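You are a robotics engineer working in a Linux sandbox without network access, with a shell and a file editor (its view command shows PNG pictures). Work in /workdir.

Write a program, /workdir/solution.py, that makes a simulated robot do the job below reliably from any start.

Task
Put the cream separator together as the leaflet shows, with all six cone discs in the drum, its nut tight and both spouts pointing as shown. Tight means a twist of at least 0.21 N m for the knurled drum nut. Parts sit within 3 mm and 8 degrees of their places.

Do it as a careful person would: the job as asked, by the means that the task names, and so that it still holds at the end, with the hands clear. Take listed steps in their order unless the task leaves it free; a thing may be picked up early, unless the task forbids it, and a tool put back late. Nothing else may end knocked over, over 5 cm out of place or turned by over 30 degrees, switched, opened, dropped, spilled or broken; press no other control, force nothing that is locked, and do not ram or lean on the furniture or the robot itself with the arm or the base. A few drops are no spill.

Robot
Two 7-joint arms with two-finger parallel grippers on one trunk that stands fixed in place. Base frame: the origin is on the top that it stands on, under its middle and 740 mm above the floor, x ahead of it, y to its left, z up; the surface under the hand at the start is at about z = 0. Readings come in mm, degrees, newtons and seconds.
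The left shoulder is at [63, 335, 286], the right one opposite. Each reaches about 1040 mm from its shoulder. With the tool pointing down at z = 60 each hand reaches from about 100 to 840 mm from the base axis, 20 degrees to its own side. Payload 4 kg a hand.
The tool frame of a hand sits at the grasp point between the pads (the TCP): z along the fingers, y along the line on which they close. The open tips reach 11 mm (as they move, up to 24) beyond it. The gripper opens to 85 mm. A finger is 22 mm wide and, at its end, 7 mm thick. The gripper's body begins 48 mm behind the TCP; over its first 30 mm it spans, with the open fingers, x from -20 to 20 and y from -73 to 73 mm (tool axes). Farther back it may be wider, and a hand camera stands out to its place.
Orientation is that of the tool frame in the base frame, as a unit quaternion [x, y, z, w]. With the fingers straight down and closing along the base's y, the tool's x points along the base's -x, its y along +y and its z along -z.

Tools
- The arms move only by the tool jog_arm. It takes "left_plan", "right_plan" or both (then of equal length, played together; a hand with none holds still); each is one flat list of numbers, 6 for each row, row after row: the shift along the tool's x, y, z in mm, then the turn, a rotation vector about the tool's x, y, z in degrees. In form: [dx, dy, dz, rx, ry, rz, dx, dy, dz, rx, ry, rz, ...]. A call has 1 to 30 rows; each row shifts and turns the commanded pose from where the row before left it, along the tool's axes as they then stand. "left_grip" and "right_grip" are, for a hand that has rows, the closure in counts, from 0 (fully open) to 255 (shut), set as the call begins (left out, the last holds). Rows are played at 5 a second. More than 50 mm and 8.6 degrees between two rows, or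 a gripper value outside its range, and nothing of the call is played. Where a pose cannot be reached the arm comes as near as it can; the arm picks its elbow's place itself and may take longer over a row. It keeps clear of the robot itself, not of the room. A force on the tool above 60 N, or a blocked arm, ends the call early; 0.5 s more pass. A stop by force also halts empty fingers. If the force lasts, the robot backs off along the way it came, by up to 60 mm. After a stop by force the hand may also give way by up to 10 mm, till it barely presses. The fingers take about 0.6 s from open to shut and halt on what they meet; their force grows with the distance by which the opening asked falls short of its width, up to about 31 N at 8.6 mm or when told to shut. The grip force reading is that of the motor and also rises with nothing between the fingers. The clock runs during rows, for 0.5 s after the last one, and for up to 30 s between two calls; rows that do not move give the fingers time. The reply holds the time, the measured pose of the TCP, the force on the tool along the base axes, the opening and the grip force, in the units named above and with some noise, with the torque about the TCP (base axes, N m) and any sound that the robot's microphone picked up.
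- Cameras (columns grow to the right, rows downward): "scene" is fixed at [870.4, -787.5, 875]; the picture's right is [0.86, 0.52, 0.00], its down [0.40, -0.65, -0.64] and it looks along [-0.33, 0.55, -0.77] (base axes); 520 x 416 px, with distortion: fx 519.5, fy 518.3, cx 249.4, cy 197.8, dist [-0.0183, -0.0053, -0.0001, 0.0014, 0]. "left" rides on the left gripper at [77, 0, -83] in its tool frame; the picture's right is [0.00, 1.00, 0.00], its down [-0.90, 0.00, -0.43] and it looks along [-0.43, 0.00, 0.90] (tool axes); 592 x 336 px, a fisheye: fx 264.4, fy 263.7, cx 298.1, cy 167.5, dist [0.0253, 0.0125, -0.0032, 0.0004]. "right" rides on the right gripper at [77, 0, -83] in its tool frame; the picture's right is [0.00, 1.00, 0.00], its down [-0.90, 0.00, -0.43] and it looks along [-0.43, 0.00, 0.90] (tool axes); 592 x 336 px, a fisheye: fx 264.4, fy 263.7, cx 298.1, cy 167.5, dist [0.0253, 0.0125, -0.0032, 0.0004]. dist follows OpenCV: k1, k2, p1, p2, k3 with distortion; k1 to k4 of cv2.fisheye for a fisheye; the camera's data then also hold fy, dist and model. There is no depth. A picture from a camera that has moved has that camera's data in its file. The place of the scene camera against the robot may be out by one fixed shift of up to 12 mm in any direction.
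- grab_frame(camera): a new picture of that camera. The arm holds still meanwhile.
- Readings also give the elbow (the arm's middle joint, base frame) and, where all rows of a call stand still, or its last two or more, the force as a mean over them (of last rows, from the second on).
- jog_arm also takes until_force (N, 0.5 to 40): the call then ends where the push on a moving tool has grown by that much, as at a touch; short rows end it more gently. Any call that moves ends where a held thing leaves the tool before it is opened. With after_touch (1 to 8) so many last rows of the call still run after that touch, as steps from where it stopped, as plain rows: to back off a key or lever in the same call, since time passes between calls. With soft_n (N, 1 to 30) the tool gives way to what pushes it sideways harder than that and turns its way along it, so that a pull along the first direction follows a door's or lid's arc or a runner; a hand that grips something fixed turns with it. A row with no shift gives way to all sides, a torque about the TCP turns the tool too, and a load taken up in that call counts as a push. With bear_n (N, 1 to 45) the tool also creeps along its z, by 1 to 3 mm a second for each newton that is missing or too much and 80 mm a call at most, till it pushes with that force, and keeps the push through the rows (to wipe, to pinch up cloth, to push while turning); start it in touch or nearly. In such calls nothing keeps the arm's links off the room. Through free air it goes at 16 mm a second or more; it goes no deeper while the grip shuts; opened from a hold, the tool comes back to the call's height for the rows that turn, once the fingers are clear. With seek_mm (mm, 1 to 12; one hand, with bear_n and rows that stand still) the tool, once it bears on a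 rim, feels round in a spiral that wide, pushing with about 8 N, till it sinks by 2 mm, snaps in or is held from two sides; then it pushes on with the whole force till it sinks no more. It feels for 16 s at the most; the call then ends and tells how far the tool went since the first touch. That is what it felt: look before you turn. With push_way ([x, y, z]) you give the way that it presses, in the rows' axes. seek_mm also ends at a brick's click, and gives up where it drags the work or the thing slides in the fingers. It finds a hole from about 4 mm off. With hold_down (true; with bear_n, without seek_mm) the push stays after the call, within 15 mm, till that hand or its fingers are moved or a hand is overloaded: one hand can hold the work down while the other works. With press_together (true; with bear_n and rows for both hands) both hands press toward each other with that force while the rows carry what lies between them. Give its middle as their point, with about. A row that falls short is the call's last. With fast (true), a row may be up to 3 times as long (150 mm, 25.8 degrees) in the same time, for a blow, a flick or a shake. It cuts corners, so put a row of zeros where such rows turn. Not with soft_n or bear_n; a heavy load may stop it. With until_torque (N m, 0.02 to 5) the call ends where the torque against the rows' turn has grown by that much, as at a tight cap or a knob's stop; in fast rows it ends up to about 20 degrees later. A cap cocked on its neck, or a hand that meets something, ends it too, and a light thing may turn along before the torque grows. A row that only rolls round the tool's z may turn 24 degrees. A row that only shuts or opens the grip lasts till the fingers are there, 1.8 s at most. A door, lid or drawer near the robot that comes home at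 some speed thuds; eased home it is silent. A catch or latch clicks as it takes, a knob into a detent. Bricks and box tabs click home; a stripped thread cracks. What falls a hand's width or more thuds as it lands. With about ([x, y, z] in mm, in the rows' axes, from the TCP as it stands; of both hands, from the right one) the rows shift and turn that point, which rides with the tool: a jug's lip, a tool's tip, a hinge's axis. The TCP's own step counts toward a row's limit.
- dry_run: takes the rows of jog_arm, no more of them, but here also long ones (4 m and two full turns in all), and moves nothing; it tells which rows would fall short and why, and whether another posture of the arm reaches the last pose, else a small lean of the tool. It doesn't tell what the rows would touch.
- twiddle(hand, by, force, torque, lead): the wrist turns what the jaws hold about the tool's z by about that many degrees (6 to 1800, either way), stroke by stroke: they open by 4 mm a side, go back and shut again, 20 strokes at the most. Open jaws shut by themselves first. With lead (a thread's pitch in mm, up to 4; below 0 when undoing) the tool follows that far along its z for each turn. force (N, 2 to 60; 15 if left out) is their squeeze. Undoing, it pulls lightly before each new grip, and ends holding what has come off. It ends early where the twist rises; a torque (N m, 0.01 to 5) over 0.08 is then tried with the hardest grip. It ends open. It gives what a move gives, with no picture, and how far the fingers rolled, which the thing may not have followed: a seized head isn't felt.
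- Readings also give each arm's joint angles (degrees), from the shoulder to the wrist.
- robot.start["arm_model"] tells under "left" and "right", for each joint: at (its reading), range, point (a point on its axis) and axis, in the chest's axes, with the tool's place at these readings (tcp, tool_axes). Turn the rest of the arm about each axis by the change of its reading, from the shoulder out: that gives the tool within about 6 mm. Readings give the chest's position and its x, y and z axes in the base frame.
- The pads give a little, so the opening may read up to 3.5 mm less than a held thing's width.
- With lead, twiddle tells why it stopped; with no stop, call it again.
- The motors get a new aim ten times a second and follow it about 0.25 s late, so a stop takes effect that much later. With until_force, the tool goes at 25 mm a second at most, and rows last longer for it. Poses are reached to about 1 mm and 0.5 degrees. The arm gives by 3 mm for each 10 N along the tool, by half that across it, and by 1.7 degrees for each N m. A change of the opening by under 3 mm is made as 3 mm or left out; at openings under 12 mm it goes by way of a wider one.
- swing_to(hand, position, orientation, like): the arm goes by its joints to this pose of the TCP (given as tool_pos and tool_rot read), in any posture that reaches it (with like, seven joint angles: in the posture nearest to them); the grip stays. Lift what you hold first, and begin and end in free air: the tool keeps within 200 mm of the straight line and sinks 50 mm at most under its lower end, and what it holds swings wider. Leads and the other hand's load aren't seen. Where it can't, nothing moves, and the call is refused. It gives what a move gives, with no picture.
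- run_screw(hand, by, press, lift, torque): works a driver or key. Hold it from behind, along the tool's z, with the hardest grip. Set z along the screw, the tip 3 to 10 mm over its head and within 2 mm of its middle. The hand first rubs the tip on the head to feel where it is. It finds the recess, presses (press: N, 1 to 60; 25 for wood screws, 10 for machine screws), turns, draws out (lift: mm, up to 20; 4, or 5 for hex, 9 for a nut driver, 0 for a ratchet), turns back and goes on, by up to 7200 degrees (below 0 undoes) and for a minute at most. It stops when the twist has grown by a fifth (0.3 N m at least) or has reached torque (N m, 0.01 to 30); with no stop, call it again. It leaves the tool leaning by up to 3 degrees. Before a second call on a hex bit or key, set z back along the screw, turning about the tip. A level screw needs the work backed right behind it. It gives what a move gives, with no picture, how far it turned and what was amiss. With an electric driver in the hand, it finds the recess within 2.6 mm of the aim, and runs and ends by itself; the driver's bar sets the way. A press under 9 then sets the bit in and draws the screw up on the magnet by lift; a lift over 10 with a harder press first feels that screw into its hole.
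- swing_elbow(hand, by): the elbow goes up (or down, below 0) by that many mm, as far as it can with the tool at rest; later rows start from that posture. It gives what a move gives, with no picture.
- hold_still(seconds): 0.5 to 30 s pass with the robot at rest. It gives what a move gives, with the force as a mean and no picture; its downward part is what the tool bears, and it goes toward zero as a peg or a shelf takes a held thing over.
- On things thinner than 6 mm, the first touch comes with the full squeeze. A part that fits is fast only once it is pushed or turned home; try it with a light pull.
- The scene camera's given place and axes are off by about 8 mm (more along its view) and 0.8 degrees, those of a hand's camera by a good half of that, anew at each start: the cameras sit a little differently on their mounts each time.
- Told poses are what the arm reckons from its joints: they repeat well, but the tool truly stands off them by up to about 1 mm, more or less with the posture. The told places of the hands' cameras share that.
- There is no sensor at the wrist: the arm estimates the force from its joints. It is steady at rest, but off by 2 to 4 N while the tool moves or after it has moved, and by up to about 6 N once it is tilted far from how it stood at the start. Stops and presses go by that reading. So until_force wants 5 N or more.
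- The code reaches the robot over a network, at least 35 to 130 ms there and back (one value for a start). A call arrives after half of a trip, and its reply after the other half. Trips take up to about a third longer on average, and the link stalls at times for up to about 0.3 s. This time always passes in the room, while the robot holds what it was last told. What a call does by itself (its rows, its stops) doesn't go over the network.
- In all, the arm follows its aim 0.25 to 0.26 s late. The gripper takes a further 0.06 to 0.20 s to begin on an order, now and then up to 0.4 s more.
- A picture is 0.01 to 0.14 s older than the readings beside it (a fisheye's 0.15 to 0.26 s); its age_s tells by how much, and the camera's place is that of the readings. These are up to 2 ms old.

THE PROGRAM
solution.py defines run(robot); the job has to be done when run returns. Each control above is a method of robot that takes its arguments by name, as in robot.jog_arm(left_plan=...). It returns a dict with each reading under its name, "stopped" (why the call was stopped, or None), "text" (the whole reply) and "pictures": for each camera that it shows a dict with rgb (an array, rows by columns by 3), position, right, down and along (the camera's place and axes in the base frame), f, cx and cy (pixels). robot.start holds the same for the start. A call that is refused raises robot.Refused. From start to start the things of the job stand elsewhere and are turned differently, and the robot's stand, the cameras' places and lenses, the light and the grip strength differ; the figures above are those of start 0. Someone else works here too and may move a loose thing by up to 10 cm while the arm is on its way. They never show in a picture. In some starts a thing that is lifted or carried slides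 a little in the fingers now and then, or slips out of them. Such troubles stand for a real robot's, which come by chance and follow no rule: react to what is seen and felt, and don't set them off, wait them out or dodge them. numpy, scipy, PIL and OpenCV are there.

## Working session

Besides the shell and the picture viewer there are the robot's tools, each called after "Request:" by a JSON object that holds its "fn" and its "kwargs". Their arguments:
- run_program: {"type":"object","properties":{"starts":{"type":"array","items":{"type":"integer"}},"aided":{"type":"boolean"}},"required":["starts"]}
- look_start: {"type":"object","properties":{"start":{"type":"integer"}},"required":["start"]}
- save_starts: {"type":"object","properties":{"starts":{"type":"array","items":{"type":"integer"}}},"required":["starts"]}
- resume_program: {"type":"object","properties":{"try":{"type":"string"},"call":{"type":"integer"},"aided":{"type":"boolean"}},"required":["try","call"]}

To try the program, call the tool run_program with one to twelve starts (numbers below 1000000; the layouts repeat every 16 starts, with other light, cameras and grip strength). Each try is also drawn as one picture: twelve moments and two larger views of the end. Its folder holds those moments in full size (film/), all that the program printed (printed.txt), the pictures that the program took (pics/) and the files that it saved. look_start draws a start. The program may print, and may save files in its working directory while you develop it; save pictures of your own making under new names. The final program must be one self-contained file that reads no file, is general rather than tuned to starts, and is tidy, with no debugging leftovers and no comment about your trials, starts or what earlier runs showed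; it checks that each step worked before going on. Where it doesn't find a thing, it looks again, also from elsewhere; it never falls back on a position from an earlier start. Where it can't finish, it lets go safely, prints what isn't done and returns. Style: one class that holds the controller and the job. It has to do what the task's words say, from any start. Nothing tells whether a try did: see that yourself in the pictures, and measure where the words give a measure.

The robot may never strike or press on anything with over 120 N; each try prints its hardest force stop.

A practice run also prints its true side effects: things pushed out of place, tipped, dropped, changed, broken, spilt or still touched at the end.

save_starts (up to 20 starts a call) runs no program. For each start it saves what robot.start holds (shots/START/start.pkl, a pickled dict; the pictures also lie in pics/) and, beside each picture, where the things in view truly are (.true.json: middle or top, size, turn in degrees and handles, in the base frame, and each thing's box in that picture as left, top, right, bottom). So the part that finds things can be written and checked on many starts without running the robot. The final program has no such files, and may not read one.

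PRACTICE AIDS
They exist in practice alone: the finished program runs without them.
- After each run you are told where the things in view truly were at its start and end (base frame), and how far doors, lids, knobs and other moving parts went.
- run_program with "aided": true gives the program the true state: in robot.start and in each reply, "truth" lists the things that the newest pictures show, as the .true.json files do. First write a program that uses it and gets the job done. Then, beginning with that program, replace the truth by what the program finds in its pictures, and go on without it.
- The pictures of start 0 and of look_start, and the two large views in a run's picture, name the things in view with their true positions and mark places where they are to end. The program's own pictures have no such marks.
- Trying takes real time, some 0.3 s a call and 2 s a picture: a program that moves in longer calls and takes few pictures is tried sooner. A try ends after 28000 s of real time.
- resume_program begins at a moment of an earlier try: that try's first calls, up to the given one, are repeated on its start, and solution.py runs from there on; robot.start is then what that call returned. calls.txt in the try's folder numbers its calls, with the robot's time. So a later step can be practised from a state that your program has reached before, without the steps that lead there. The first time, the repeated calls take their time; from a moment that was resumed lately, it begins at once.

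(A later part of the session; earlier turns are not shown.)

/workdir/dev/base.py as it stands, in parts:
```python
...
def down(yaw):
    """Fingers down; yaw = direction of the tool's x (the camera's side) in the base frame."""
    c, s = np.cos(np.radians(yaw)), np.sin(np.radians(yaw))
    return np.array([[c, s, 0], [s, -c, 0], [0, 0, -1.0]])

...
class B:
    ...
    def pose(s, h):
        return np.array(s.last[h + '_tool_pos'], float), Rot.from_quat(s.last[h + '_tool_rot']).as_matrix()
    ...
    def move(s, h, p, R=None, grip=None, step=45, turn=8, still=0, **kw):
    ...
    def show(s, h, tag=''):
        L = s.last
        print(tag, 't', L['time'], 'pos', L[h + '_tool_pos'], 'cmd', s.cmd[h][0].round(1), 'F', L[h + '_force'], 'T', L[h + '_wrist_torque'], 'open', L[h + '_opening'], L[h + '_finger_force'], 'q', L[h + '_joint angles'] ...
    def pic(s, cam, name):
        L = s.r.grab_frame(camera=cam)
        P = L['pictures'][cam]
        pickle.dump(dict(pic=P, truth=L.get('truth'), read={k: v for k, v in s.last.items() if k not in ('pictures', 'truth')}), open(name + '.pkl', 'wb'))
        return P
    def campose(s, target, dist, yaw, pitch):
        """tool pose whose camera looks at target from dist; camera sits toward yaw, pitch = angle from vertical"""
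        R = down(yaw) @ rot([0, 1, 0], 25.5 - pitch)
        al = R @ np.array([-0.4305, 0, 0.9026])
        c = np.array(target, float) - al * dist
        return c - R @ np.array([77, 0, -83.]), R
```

View /workdir/v/a.png

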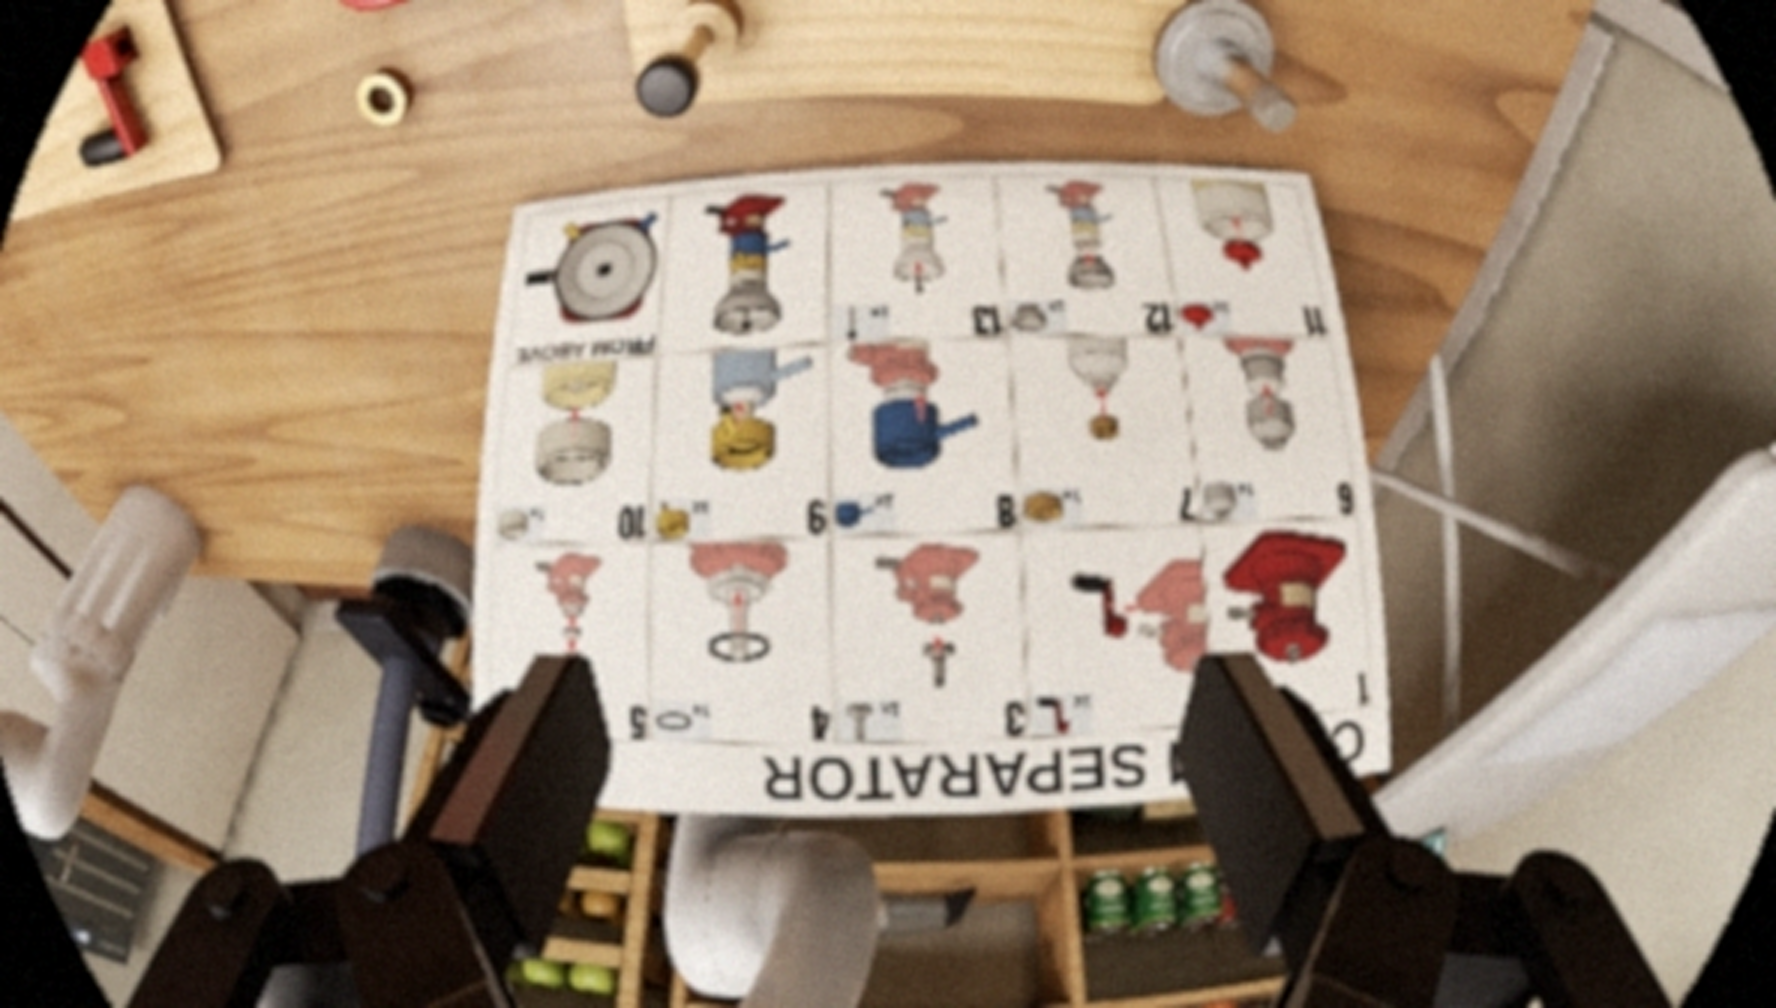

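```bash
cd /workdir; cat > dev/cam.py <<'E'
import numpy as np, cv2, pickle, json
def basis(P): return np.array([P['right'], P['down'], P['along']], float)
def K(P): return np.array([[P['f'], 0, P['cx']], [0, P['fy'], P['cy']], [0, 0, 1.]])
def project(P, X):
    X = np.asarray(X, float); c = (X - np.asarray(P['position'])) @ basis(P).T
    d = P['dist']
    if P['model'] == 'fisheye':
        r = np.hypot(c[..., 0], c[..., 1]) + 1e-9; t = np.arctan2(r, c[..., 2]); t2 = t * t
        s = t * (1 + t2 * (d[0] + t2 * (d[1] + t2 * (d[2] + t2 * d[3])))) / r
        x, y = c[..., 0] * s, c[..., 1] * s
    else:
        a, b = c[..., 0] / c[..., 2], c[..., 1] / c[..., 2]; r2 = a * a + b * b
        k = 1 + r2 * (d[0] + r2 * (d[1] + r2 * d[4]))
        x = a * k + 2 * d[2] * a * b + d[3] * (r2 + 2 * a * a); y = b * k + d[2] * (r2 + 2 * b * b) + 2 * d[3] * a * b
    return np.stack([x * P['f'] + P['cx'], y * P['fy'] + P['cy']], -1)
def ray(P, uv):
    uv = np.asarray(uv, float).reshape(-1, 1, 2)
    if P['model'] == 'fisheye': n = cv2.fisheye.undistortPoints(uv, K(P), np.array(P['dist'], float))
    else: n = cv2.undistortPoints(uv, K(P), np.array(P['dist'], float))
    v = np.c_[n.reshape(-1, 2), np.ones(len(n))] @ basis(P)
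    return v / np.linalg.norm(v, axis=1, keepdims=True)
def onz(P, uv, z):
    v = ray(P, uv); c = np.asarray(P['position'])
    return c + v * ((z - c[2]) / v[:, 2])[:, None]
def tri(obs):
    A = np.zeros((3, 3)); b = np.zeros(3)
    for P, uv in obs:
        v = ray(P, uv)[0]; M = np.eye(3) - np.outer(v, v); A += M; b += M @ np.asarray(P['position'])
    return np.linalg.solve(A, b)
def ortho(P, o, ex, ey, w, h, res):
    u, v = np.meshgrid(np.arange(w) * res, np.arange(h) * res)
    X = np.asarray(o, float) + u[..., None] * np.asarray(ex, float) + v[..., None] * np.asarray(ey, float)
    m = project(P, X).astype(np.float32)
    return cv2.remap(P['rgb'], m[..., 0], m[..., 1], cv2.INTER_CUBIC)
def load(f): return pickle.load(open(f, 'rb'))['pic']
def loadpng(f):
    P = json.load(open(f[:-4] + '.json')); P['rgb'] = cv2.imread(f)[:, :, ::-1].copy(); return P
def save(f, rgb): cv2.imwrite(f, np.ascontiguousarray(rgb[:, :, ::-1]))
E
cd dev; python3 -c "
from cam import *
P=load('../runs/002_start0/leaf0.pkl'); S=pickle.load(open('../shots/0/start.pkl','rb'))['pictures']['scene']
print(onz(P,[[1310/3,175/3],[515/3,207/3]],0))
print(tri([(P,[515/3,207/3]),(S,[527/3,517/3])]),tri([(P,[1310/3,175/3]),(S,[135/3,975/3])]))
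print(tri([(P,[470/3,770/3]),(S,[292/3,158/3])]))
print('tap top',tri([(P,[665/3,90/3]),(S,[514/3,587/3])]), 'nut',tri([(P,[380/3,98/3]),(S,[653/3,500/3])]))
"
```

```text
[[ 352.79302215 -623.79560515    0.        ]
 [ 329.18037799 -188.73675312    0.        ]]
[ 391.96495301 -265.9189941   130.08550077] [ 351.07233532 -616.32803723   20.7040411 ]
[ 103.92022276 -147.545658    232.57942706]
tap top [ 439.99612396 -338.16722584  159.83876542] nut [ 441.30714927 -205.99317571  113.72972078]
```

```bash
cd /workdir/dev; python3 -c "
from cam import *
P=load('../runs/002_start0/leaf0.pkl'); S=pickle.load(open('../shots/0/start.pkl','rb'))['pictures']['scene']
print({k:v for k,v in P.items() if k!='rgb'})
print(project(P,[[411,-549,42],[452,44,21]])*3, project(S,[[411,-549,42],[452,44,21],[526,-179,124]])*3)
print(onz(S,[[527/3,517/3],[135/3,975/3],[653/3,500/3],[527/3,675/3]],10))
print(onz(P,[[380/3,98/3],[712/3,20/3]],10))
print(ray(P,[380/3,98/3]),ray(S,[653/3,500/3]))
"
```

```text
{'position': array([ 521.5, -399.3,  375.2]), 'right': array([ 0.0012, -1.    , -0.0025]), 'down': array([-0.6437, -0.0026,  0.7653]), 'along': array([-0.7653,  0.0008, -0.6437]), 'f': 264.4, 'cx': 298.1, 'cy': 167.5, 'fy': 263.7, 'dist': array([ 0.0253,  0.0125, -0.0032,  0.0004]), 'model': 'fisheye', 'age_s': 0.16}
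[[1236.2416462    86.4551438 ]
 [ 119.71798931  105.34773391]] [[294.84564788 926.64746062]
 [839.36145398 394.69801782]
 [779.92724046 516.01854456]]
[[ 310.35007961 -186.72204647   10.        ]
 [ 332.51375042 -615.07382009   10.        ]
 [ 382.24093654 -122.42897749   10.        ]
 [ 399.92616921 -308.0220893    10.        ]]
[[ 409.62022694 -134.5226743    10.        ]
 [ 424.4849064  -316.62218018   10.        ]]
[[-0.24072964  0.56971648 -0.7857941 ]] [[-0.40838425  0.55638531 -0.72364196]]
```

```bash
cd /workdir; cat > dev/e2.py <<'E'
def run(robot):
    b = B(robot)
    b.move('right', [480, -400, 330], down(270))
    b.move('right', [480, -400, 330], down(0))
    up = np.array([-0.66, 0, 0.75])
    for i, (y, x) in enumerate([(-530, 347), (-400, 340), (-270, 333)]):
        for j, s in enumerate([75, 200]):
            b.move('right', *b.campose(np.array([x, y, 0]) + up * s, 175, 3, 45), still=1); b.show('right')
            b.pic('right', f'leaf{i}{j}')
    b.move('right', [500, -400, 330], down(0))
    b.move('right', [500, -400, 330], down(270))
E
cat dev/base.py dev/e2.py > solution.py
```

```text
(no output)
```

Request:
{"fn": "run_program", "kwargs": {"starts": [0], "aided": true}}

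```text
start 0: the program ran to its end; ended at 22 s after 16 calls; force stops 0; side effects: none; picture: runs/003_start0/film.png
truly, at the start (base frame, mm): separator stand middle [526.0, -179.0, 62.0], turned 91.0 degrees; crank middle [452.0, 44.0, 21.0], turned 87.0 degrees; drum bottom middle [411.0, -549.0, 42.0], turned 146.0 degrees; sealing ring middle [500.0, -405.0, 24.0], turned 91.0 degrees; cone disc middle [661.0, -488.0, 29.0], turned 91.0 degrees; cone disc middle [660.0, -403.0, 29.0], turned 91.0 degrees; cone disc middle [659.0, -318.0, 29.0], turned 91.0 degrees; cone disc middle [581.0, -489.0, 29.0], turned 91.0 degrees; cone disc middle [580.0, -404.0, 29.0], turned 91.0 degrees; cone disc middle [579.0, -319.0, 29.0], turned 91.0 degrees; drum hood middle [676.0, -172.0, 25.0], turned 36.0 degrees; skim milk spout middle [662.0, 62.0, 44.0], turned 37.0 degrees; cream spout middle [558.0, 73.0, 31.0], turned 137.0 degrees; float chamber middle [665.0, 268.0, 31.0], turned 156.0 degrees; float middle [494.0, -491.0, 24.0], turned 74.0 degrees; milk tank middle [460.0, 302.0, 51.0], turned -130.0 degrees
truly, at the end (base frame, mm): separator stand middle [526.0, -179.0, 62.0], turned 91.0 degrees; crank middle [452.0, 44.0, 21.0], turned 87.0 degrees; drum bottom middle [411.0, -549.0, 42.0], turned 146.0 degrees; sealing ring middle [500.0, -405.0, 24.0], turned 91.0 degrees; cone disc middle [661.0, -488.0, 29.0], turned 91.0 degrees; cone disc middle [660.0, -403.0, 29.0], turned 91.0 degrees; cone disc middle [659.0, -318.0, 29.0], turned 91.0 degrees; cone disc middle [581.0, -489.0, 29.0], turned 91.0 degrees; cone disc middle [580.0, -404.0, 29.0], turned 91.0 degrees; cone disc middle [579.0, -319.0, 29.0], turned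 91.0 degrees; drum hood middle [676.0, -172.0, 25.0], turned 36.0 degrees; skim milk spout middle [662.0, 62.0, 44.0], turned 37.0 degrees; cream spout middle [558.0, 73.0, 31.0], turned 137.0 degrees; float chamber middle [665.0, 268.0, 31.0], turned 156.0 degrees; float middle [494.0, -491.0, 24.0], turned 74.0 degrees; milk tank middle [460.0, 302.0, 51.0], turned -130.0 degrees
 t 8.3 pos [320.5, -529.2, 128.1] cmd [ 320.9 -528.8  127.5] F [0.9, 0.1, -0.4] T [-0.15, 0.09, 0.16] open 85.3 0.0 q [-14.9, 29.3, 18.7, 110.0, 2.5, 58.0, 33.9]
 t 9.7 pos [238.1, -528.9, 221.8] cmd [ 238.4 -528.8  221.2] F [1.2, 0.2, 0.5] T [0.07, 0.04, 0.11] open 85.3 0.3 q [-16.6, 11.9, 21.8, 114.6, 8.8, 69.2, 37.2]
 t 11.6 pos [313.6, -398.4, 128.1] cmd [ 313.9 -398.8  127.5] F [-0.3, 0.5, 0.0] T [-0.15, -0.27, 0.11] open 85.3 0.0 q [-0.7, 24.1, 12.5, 119.0, 0.2, 56.1, 15.8]
 t 13.0 pos [230.8, -399.1, 221.8] cmd [ 231.4 -398.8  221.2] F [0.5, -0.2, -1.0] T [0.18, 0.01, 0.22] open 85.3 0.2 q [-0.6, 3.9, 13.8, 123.6, 5.0, 71.0, 15.0]
 t 14.7 pos [306.9, -268.1, 128.3] cmd [ 306.9 -268.8  127.5] F [-1.0, -0.9, -0.2] T [0.07, -0.37, 0.02] open 85.3 0.1 q [13.9, 23.4, 4.2, 119.8, -4.6, 56.3, -3.6]
 t 16.2 pos [224.5, -269.0, 221.6] cmd [ 224.4 -268.8  221.2] F [0.5, 0.0, -0.3] T [-0.08, 0.0, 0.08] open 85.3 0.0 q [16.3, 3.4, 2.8, 124.2, -3.9, 71.4, -8.7]
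```

```bash
cd /workdir/dev; python3 -c "
from cam import *
g=lambda i,j: load(f'../runs/003_start0/leaf{i}{j}.pkl')['rgb'][::-1,::-1][:,110:482]
im=np.vstack([np.hstack([g(i,j) for i in range(3)]) for j in (1,0)])
save('../v/a.png',cv2.resize(im,None,fx=1.7,fy=1.7,interpolation=cv2.INTER_CUBIC))
save('../v/b.png',cv2.resize(g(2,0),None,fx=3.5,fy=3.5,interpolation=cv2.INTER_CUBIC))
"
```

```text
(no output)
```

View /workdir/v/a.png

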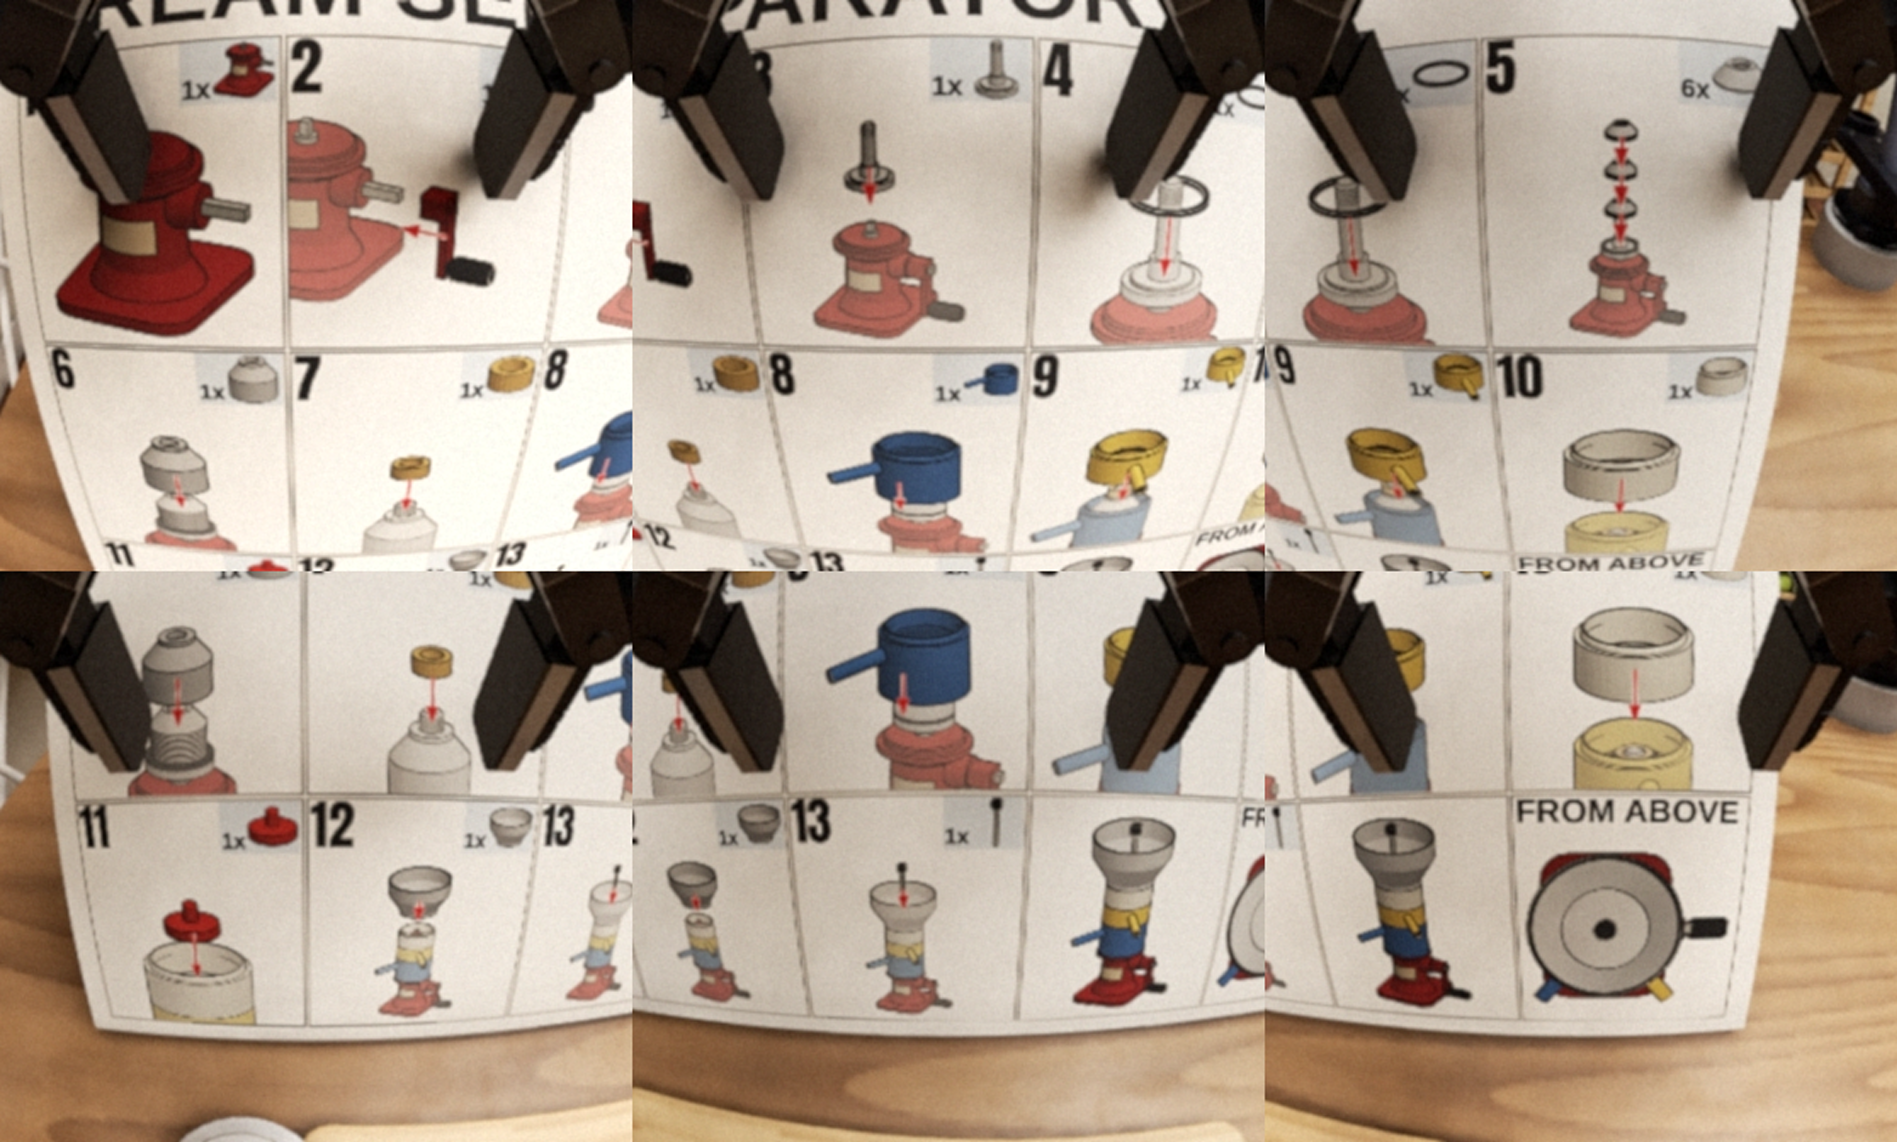

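View /workdir/v/b.png

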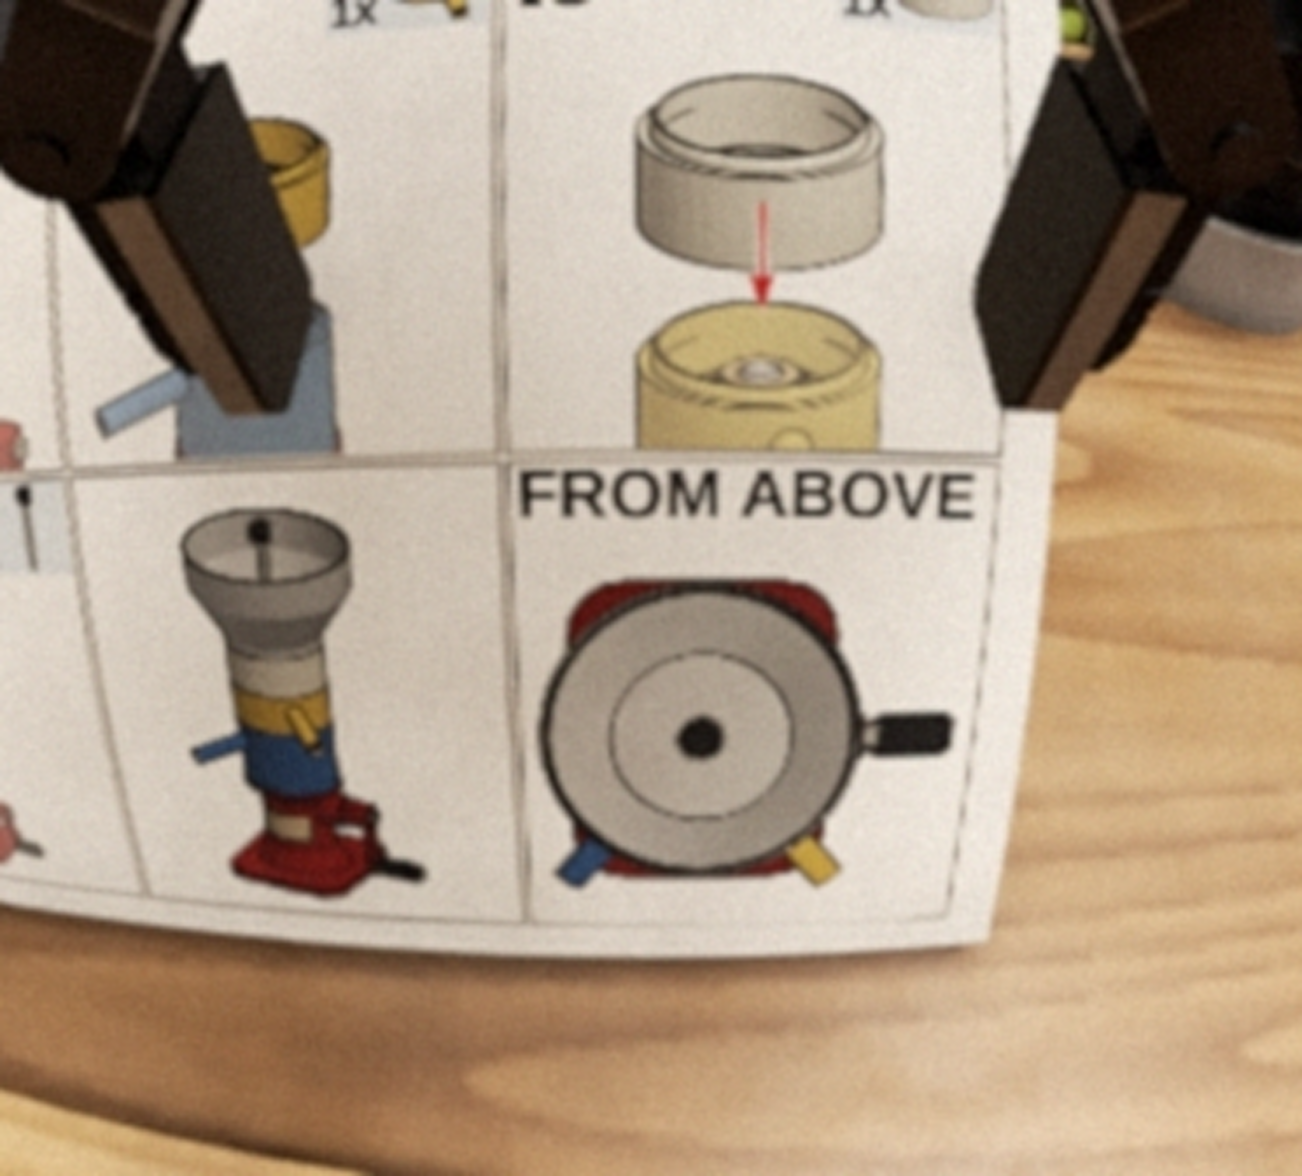

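```bash
cd /workdir
cat > dev/e3.py <<'E'
def run(robot):
    b = B(robot)
    def view(h, name, tgt, dist, yaw, pitch, via=250):
        p, R = b.campose(tgt, dist, yaw, pitch)
        p0, R0 = b.cmd[h]
        if via:
            if p0[2] < via: b.move(h, [p0[0], p0[1], via])
            b.move(h, [p[0], p[1], max(via, p[2])], R)
        b.move(h, p, R, still=1)
        if np.linalg.norm(b.pose(h)[0] - p) > 3: b.show(h, name); b.cmd[h] = b.pose(h)
        b.pic(h, name)
    b.move('left', [450, 300, 330], down(180))
    h = 'right'
    S = [520, -75, 100]
    view(h, 'r_stand_a', S, 250, 200, 25)
    view(h, 'r_stand_b', S, 200, 270, 0)
    view(h, 'r_stand_c', S, 200, 270, 45)
    view(h, 'r_stand_d', S, 250, 360, 25)
    view(h, 'r_stand_e', [520, -75, 90], 200, 350, 75)
    view(h, 'r_hood_a', [673, -75, 25], 170, 270, 0)
    view(h, 'r_hood_b', [673, -75, 25], 160, 270, 65)
    view(h, 'r_disc_a', [676, -406, 25], 160, 270, 0)
    view(h, 'r_disc_b', [676, -406, 25], 150, 270, 72)
    view(h, 'r_bott_b', [471, -413, 40], 160, 290, 75)
    view(h, 'r_bott_a', [471, -413, 40], 200, 270, 0)
    view(h, 'r_ring_a', [515, -321, 24], 170, 330, 5)
    view(h, 'r_ring_b', [515, -321, 24], 160, 360, 58)
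    view(h, 'r_tap_b', [420, -235, 70], 180, 350, 70)
    view(h, 'r_tap_a', [420, -250, 70], 220, 350, 15)
    view(h, 'r_nut_a', [500, -540, 5], 170, 270, 10)
    view(h, 'r_all_a', [520, -380, 5], 400, 270, 15)
    view(h, 'r_all_b', [520, -380, 5], 400, 190, 15)
    h = 'left'
    view(h, 'l_all_a', [520, 250, 5], 400, 170, 15)
    view(h, 'l_all_b', [520, 250, 5], 400, 90, 15)
    view(h, 'l_tank_a', [446, 314, 50], 220, 90, 0)
    view(h, 'l_tank_b', [446, 314, 50], 220, 90, 78)
    view(h, 'l_cham_a', [653, 369, 30], 180, 90, 0)
    view(h, 'l_cham_b', [653, 369, 30], 180, 90, 70)
    view(h, 'l_blue_a', [632, 171, 44], 200, 90, 0)
    view(h, 'l_yell_a', [527, 180, 30], 200, 90, 0)
    view(h, 'l_spouts_b', [580, 170, 40], 200, 90, 50)
    view(h, 'l_crank_a', [423, 149, 21], 170, 160, 0)
    view(h, 'l_crank_b', [423, 149, 21], 160, 170, 70)
    view(h, 'l_stand_a', [520, -20, 90], 170, 90, 65)
    view(h, 'l_stand_b', [520, -40, 90], 180, 170, 80)
    view(h, 'l_stand_c', [520, -30, 90], 190, 90, 0)
    view(h, 'l_stand_d', S, 250, 0, 25)
    view(h, 'l_blue_b', [632, 171, 44], 190, 0, 70)
    b.move(h, [700, 300, 300], down(60))
    h = 'right'
    view(h, 'r_crank_b', [440, 149, 21], 160, 260, 70)
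E
cat dev/base.py dev/e3.py > solution.py
```

```text
(no output)
```

Request:
{"fn": "run_program", "kwargs": {"starts": [4], "aided": true}}

```text
start 4: the program ran to its end; ended at 168 s after 136 calls; force stops 0; side effects: none; picture: runs/004_start4/film.png
truly, at the start (base frame, mm): separator stand middle [520.0, -75.0, 62.0], turned 90.0 degrees; crank middle [423.0, 149.0, 21.0], turned 88.0 degrees; drum bottom middle [471.0, -413.0, 52.0], turned 47.0 degrees; sealing ring middle [515.0, -321.0, 24.0], turned 90.0 degrees; cone disc middle [676.0, -406.0, 29.0], turned 90.0 degrees; cone disc middle [675.0, -321.0, 29.0], turned 90.0 degrees; cone disc middle [675.0, -236.0, 29.0], turned 90.0 degrees; cone disc middle [596.0, -406.0, 29.0], turned 90.0 degrees; cone disc middle [595.0, -321.0, 29.0], turned 90.0 degrees; cone disc middle [595.0, -236.0, 29.0], turned 90.0 degrees; drum hood middle [673.0, -75.0, 25.0], turned 31.0 degrees; skim milk spout middle [632.0, 171.0, 44.0], turned 38.0 degrees; cream spout middle [527.0, 180.0, 31.0], turned 138.0 degrees; float chamber middle [653.0, 369.0, 31.0], turned -144.0 degrees; float middle [410.0, -288.0, 24.0], turned 84.0 degrees; milk tank middle [446.0, 314.0, 53.0], turned 88.0 degrees
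truly, at the end (base frame, mm): separator stand middle [520.0, -75.0, 62.0], turned 90.0 degrees; crank middle [423.0, 149.0, 21.0], turned 88.0 degrees; drum bottom middle [470.0, -413.0, 52.0], turned 47.0 degrees; sealing ring middle [515.0, -322.0, 24.0], turned 90.0 degrees; cone disc middle [675.0, -406.0, 29.0], turned 90.0 degrees; cone disc middle [675.0, -321.0, 29.0], turned 90.0 degrees; cone disc middle [675.0, -236.0, 29.0], turned 90.0 degrees; cone disc middle [595.0, -406.0, 29.0], turned 90.0 degrees; cone disc middle [595.0, -321.0, 29.0], turned 90.0 degrees; cone disc middle [595.0, -236.0, 29.0], turned 90.0 degrees; drum hood middle [673.0, -75.0, 25.0], turned 31.0 degrees; skim milk spout middle [632.0, 171.0, 44.0], turned 38.0 degrees; cream spout middle [527.0, 182.0, 31.0], turned 138.0 degrees; float chamber middle [653.0, 369.0, 31.0], turned -144.0 degrees; float middle [410.0, -288.0, 24.0], turned 84.0 degrees; milk tank middle [450.0, 316.0, 53.0], turned 87.0 degrees
 166.5] cmd [ 416.4 -249.4  186.9] F [0.3, -0.5, 0.1] T [0.24, -0.09, -0.13] open 85.1 0.1 q [13.4, 13.1, -3.7, 122.8, 10.0, 34.7, -34.7]
l_all_b t 101.5 pos [500.6, 277.0, 295.4] cmd [520.  292.9 295.7] F [-1.2, 0.9, -0.9] T [-0.28, -0.19, 0.13] open 85.1 0.1 q [-24.2, 59.7, -101.8, 76.4, 61.4, 117.4, 175.3]
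l_tank_a t 103.5 pos [511.1, 257.9, 208.4] cmd [446.  280.2 161.9] F [-0.5, 0.4, -0.6] T [-0.26, 0.03, 0.2] open 85.1 0.1 q [-22.9, 64.8, -94.4, 83.6, 64.3, 107.2, 172.7]
l_tank_b t 107.0 pos [454.5, 362.8, 179.1] cmd [446.  416.5 106.3] F [-0.4, 0.9, 0.3] T [-0.12, -0.06, 0.13] open 85.1 0.0 q [-43.7, 86.2, -123.7, 104.5, 73.1, 117.5, 175.6]
l_cham_a t 110.3 pos [481.5, 294.0, 84.8] cmd [653.  335.2 101.9] F [-0.3, 0.7, -0.1] T [-0.23, 0.13, 0.08] open 85.1 0.0 q [-38.6, 86.5, -104.5, 107.2, 80.4, 99.2, 172.3]
l_cham_b t 114.2 pos [449.8, 366.4, 154.3] cmd [653.  425.   86.3] F [0.6, 0.2, 0.6] T [-0.08, 0.07, 0.07] open 85.1 0.0 q [-45.0, 90.8, -124.8, 108.2, 75.9, 117.4, 175.4]
l_blue_a t 117.6 pos [481.3, 296.8, 107.1] cmd [632.  137.2 135.9] F [-0.8, 1.5, 1.4] T [-0.12, -0.05, 0.12] open 85.1 0.1 q [-38.6, 84.2, -106.3, 106.5, 78.4, 100.5, 173.9]
l_yell_a t 121.4 pos [505.5, 225.2, 132.8] cmd [527.  146.2 121.9] F [-1.3, 0.2, 0.3] T [0.03, -0.23, 0.2] open 85.1 0.1 q [-25.7, 78.2, -102.5, 97.0, 76.1, 101.1, 173.4]
l_spouts_b t 125.0 pos [488.4, 270.3, 135.3] cmd [580.  218.7 125. ] F [-0.5, -0.5, 0.9] T [0.23, -0.08, 0.4] open 85.1 0.1 q [-32.3, 81.6, -108.3, 102.4, 77.1, 105.0, 175.0]
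l_crank_b t 136.9 pos [387.3, 155.1, 216.3] cmd [386.3 155.5  70.5] F [0.3, 1.5, -0.4] T [-0.15, 0.15, 0.06] open 85.1 0.1 q [-60.9, -14.0, -94.6, 145.2, 137.8, 8.9, 15.0]
l_stand_c t 155.2 pos [523.2, -72.4, 176.0] cmd [520.  -63.8 171.9] F [-0.8, 1.3, 0.2] T [-0.13, 0.05, -0.05] open 85.1 0.1 q [25.2, 75.0, -94.9, 53.0, 90.6, 112.2, 175.3]
l_stand_d t 158.0 pos [522.5, -70.5, 180.6] cmd [549.4 -75.  242.9] F [0.6, 0.8, -0.1] T [-0.04, 0.13, -0.08] open 85.1 0.0 q [25.2, 75.9, -98.4, 53.2, 93.4, 114.4, 175.3]
l_blue_b t 161.7 pos [502.3, 47.5, 105.5] cmd [697.4 171.  103.8] F [-0.4, 0.9, -0.1] T [-0.09, 0.0, 0.03] open 85.1 0.0 q [5.1, 74.7, -88.4, 85.0, 82.2, 100.2, 162.9]
STOP stopped in row 5 (left hand): the arm was blocked (hand on the other arm); the commanded pose is now the measured one
r_crank_b t 168.1 pos [427.5, 67.7, 122.3] cmd [427.5  67.7 122.3] F [-0.1, -6.5, -0.1] T [0.79, 0.15, 0.14] open 85.1 0.0 q [-7.0, 53.9, -63.6, 121.1, -59.3, -21.5, -68.3]
```

```bash
cd /workdir/dev; head -c 1200 ../runs/004_start4/printed.txt; cat > mont.py <<'E'
import sys
from cam import *
def mont(files, out, crop=(148,0,448,300), scale=2, cols=3):
    ims=[]
    for f in files:
        P = load(f) if f.endswith('pkl') else loadpng(f)
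        im=P['rgb'][crop[1]:crop[3],crop[0]:crop[2]]
        im=cv2.resize(im,None,fx=scale,fy=scale,interpolation=cv2.INTER_CUBIC)
        cv2.putText(im,f.split('/')[-1][:-4],(5,18),0,0.6,(0,255,0),2); ims.append(im)
    while len(ims)%cols: ims.append(np.zeros_like(ims[0]))
    save(out,np.vstack([np.hstack(ims[i:i+cols]) for i in range(0,len(ims),cols)]))
E
python3 -c "
from mont import *
d='../runs/004_start4/'
mont([d+n+'.pkl' for n in 'r_stand_b r_stand_c r_stand_e l_stand_a l_stand_b l_crank_a'.split()],'../v/a.png')
mont([d+n+'.pkl' for n in 'r_hood_a r_hood_b r_disc_a r_disc_b r_bott_b r_bott_a r_ring_a r_ring_b r_nut_a'.split()],'../v/b.png',crop=(198,67,398,247),scale=3)
"
```

```text
r_stand_e t 24.4 pos [617.6, -84.9, 156.7] cmd [598.8 -88.9 146.4] F [2.9, -1.5, 1.3] T [0.35, 0.2, -0.14] open 85.1 0.0 q [17.3, 75.5, -21.4, 6.9, 8.5, 118.6, -28.5]
r_hood_a t 30.4 pos [657.6, -32.9, 12.8] cmd [673.  -41.2  86.9] F [4.1, -7.4, 21.7] T [0.71, -0.48, -0.22] open 86.1 0.1 q [35.7, 75.3, 7.9, 30.8, 9.0, 83.0, -112.8]
r_hood_b t 36.9 pos [673.2, -108.2, 16.2] cmd [ 673.  -107.8   77.6] F [-6.0, -0.9, 42.3] T [-4.5, 0.12, -1.04] open 85.1 0.2 q [-1.2, 62.6, -14.0, 69.6, -26.7, 46.6, -78.8]
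r_disc_a t 42.7 pos [681.5, -378.0, 20.6] cmd [ 676.  -372.2   76.9] F [-2.2, -0.2, 15.2] T [0.2, 0.73, 0.01] open 85.5 0.9 q [8.0, 62.0, 8.5, 60.8, 12.2, 61.7, -96.6]
r_disc_b t 48.5 pos [674.1, -433.5, 60.3] cmd [ 676.  -435.4   70.1] F [3.7, -1.1, 2.2] T [0.09, 0.3, 0.18] open 85.1 0.0 q [-32.3, 75.5, -14.3, 38.4, -27.4, 89.3, -57.6]
r_tap_b t 77.7 pos [536.5, -294.0, 129.0] cmd [ 475.2 -244.7  126.3] F [2.3, 0.1, 1.5] T [0.17, -0.09, 0.05] open 85.1 0.1 q [0.4, 60.7, -3.7, 50.7, -1.5, 104.6, -6.7]
r_tap_a t 82.1 pos [417.9, -249.3, 166.5] cmd [ 416.4 -249.4  186.9] F [0.3, -0.5, 0.1] T [0.24, -0.09, -0.13] open 85.1 0.1 q [13.4, 13.1, -3.7, 122.8, 10.0, 34.7, -34.7]
l_all_b t 101
```

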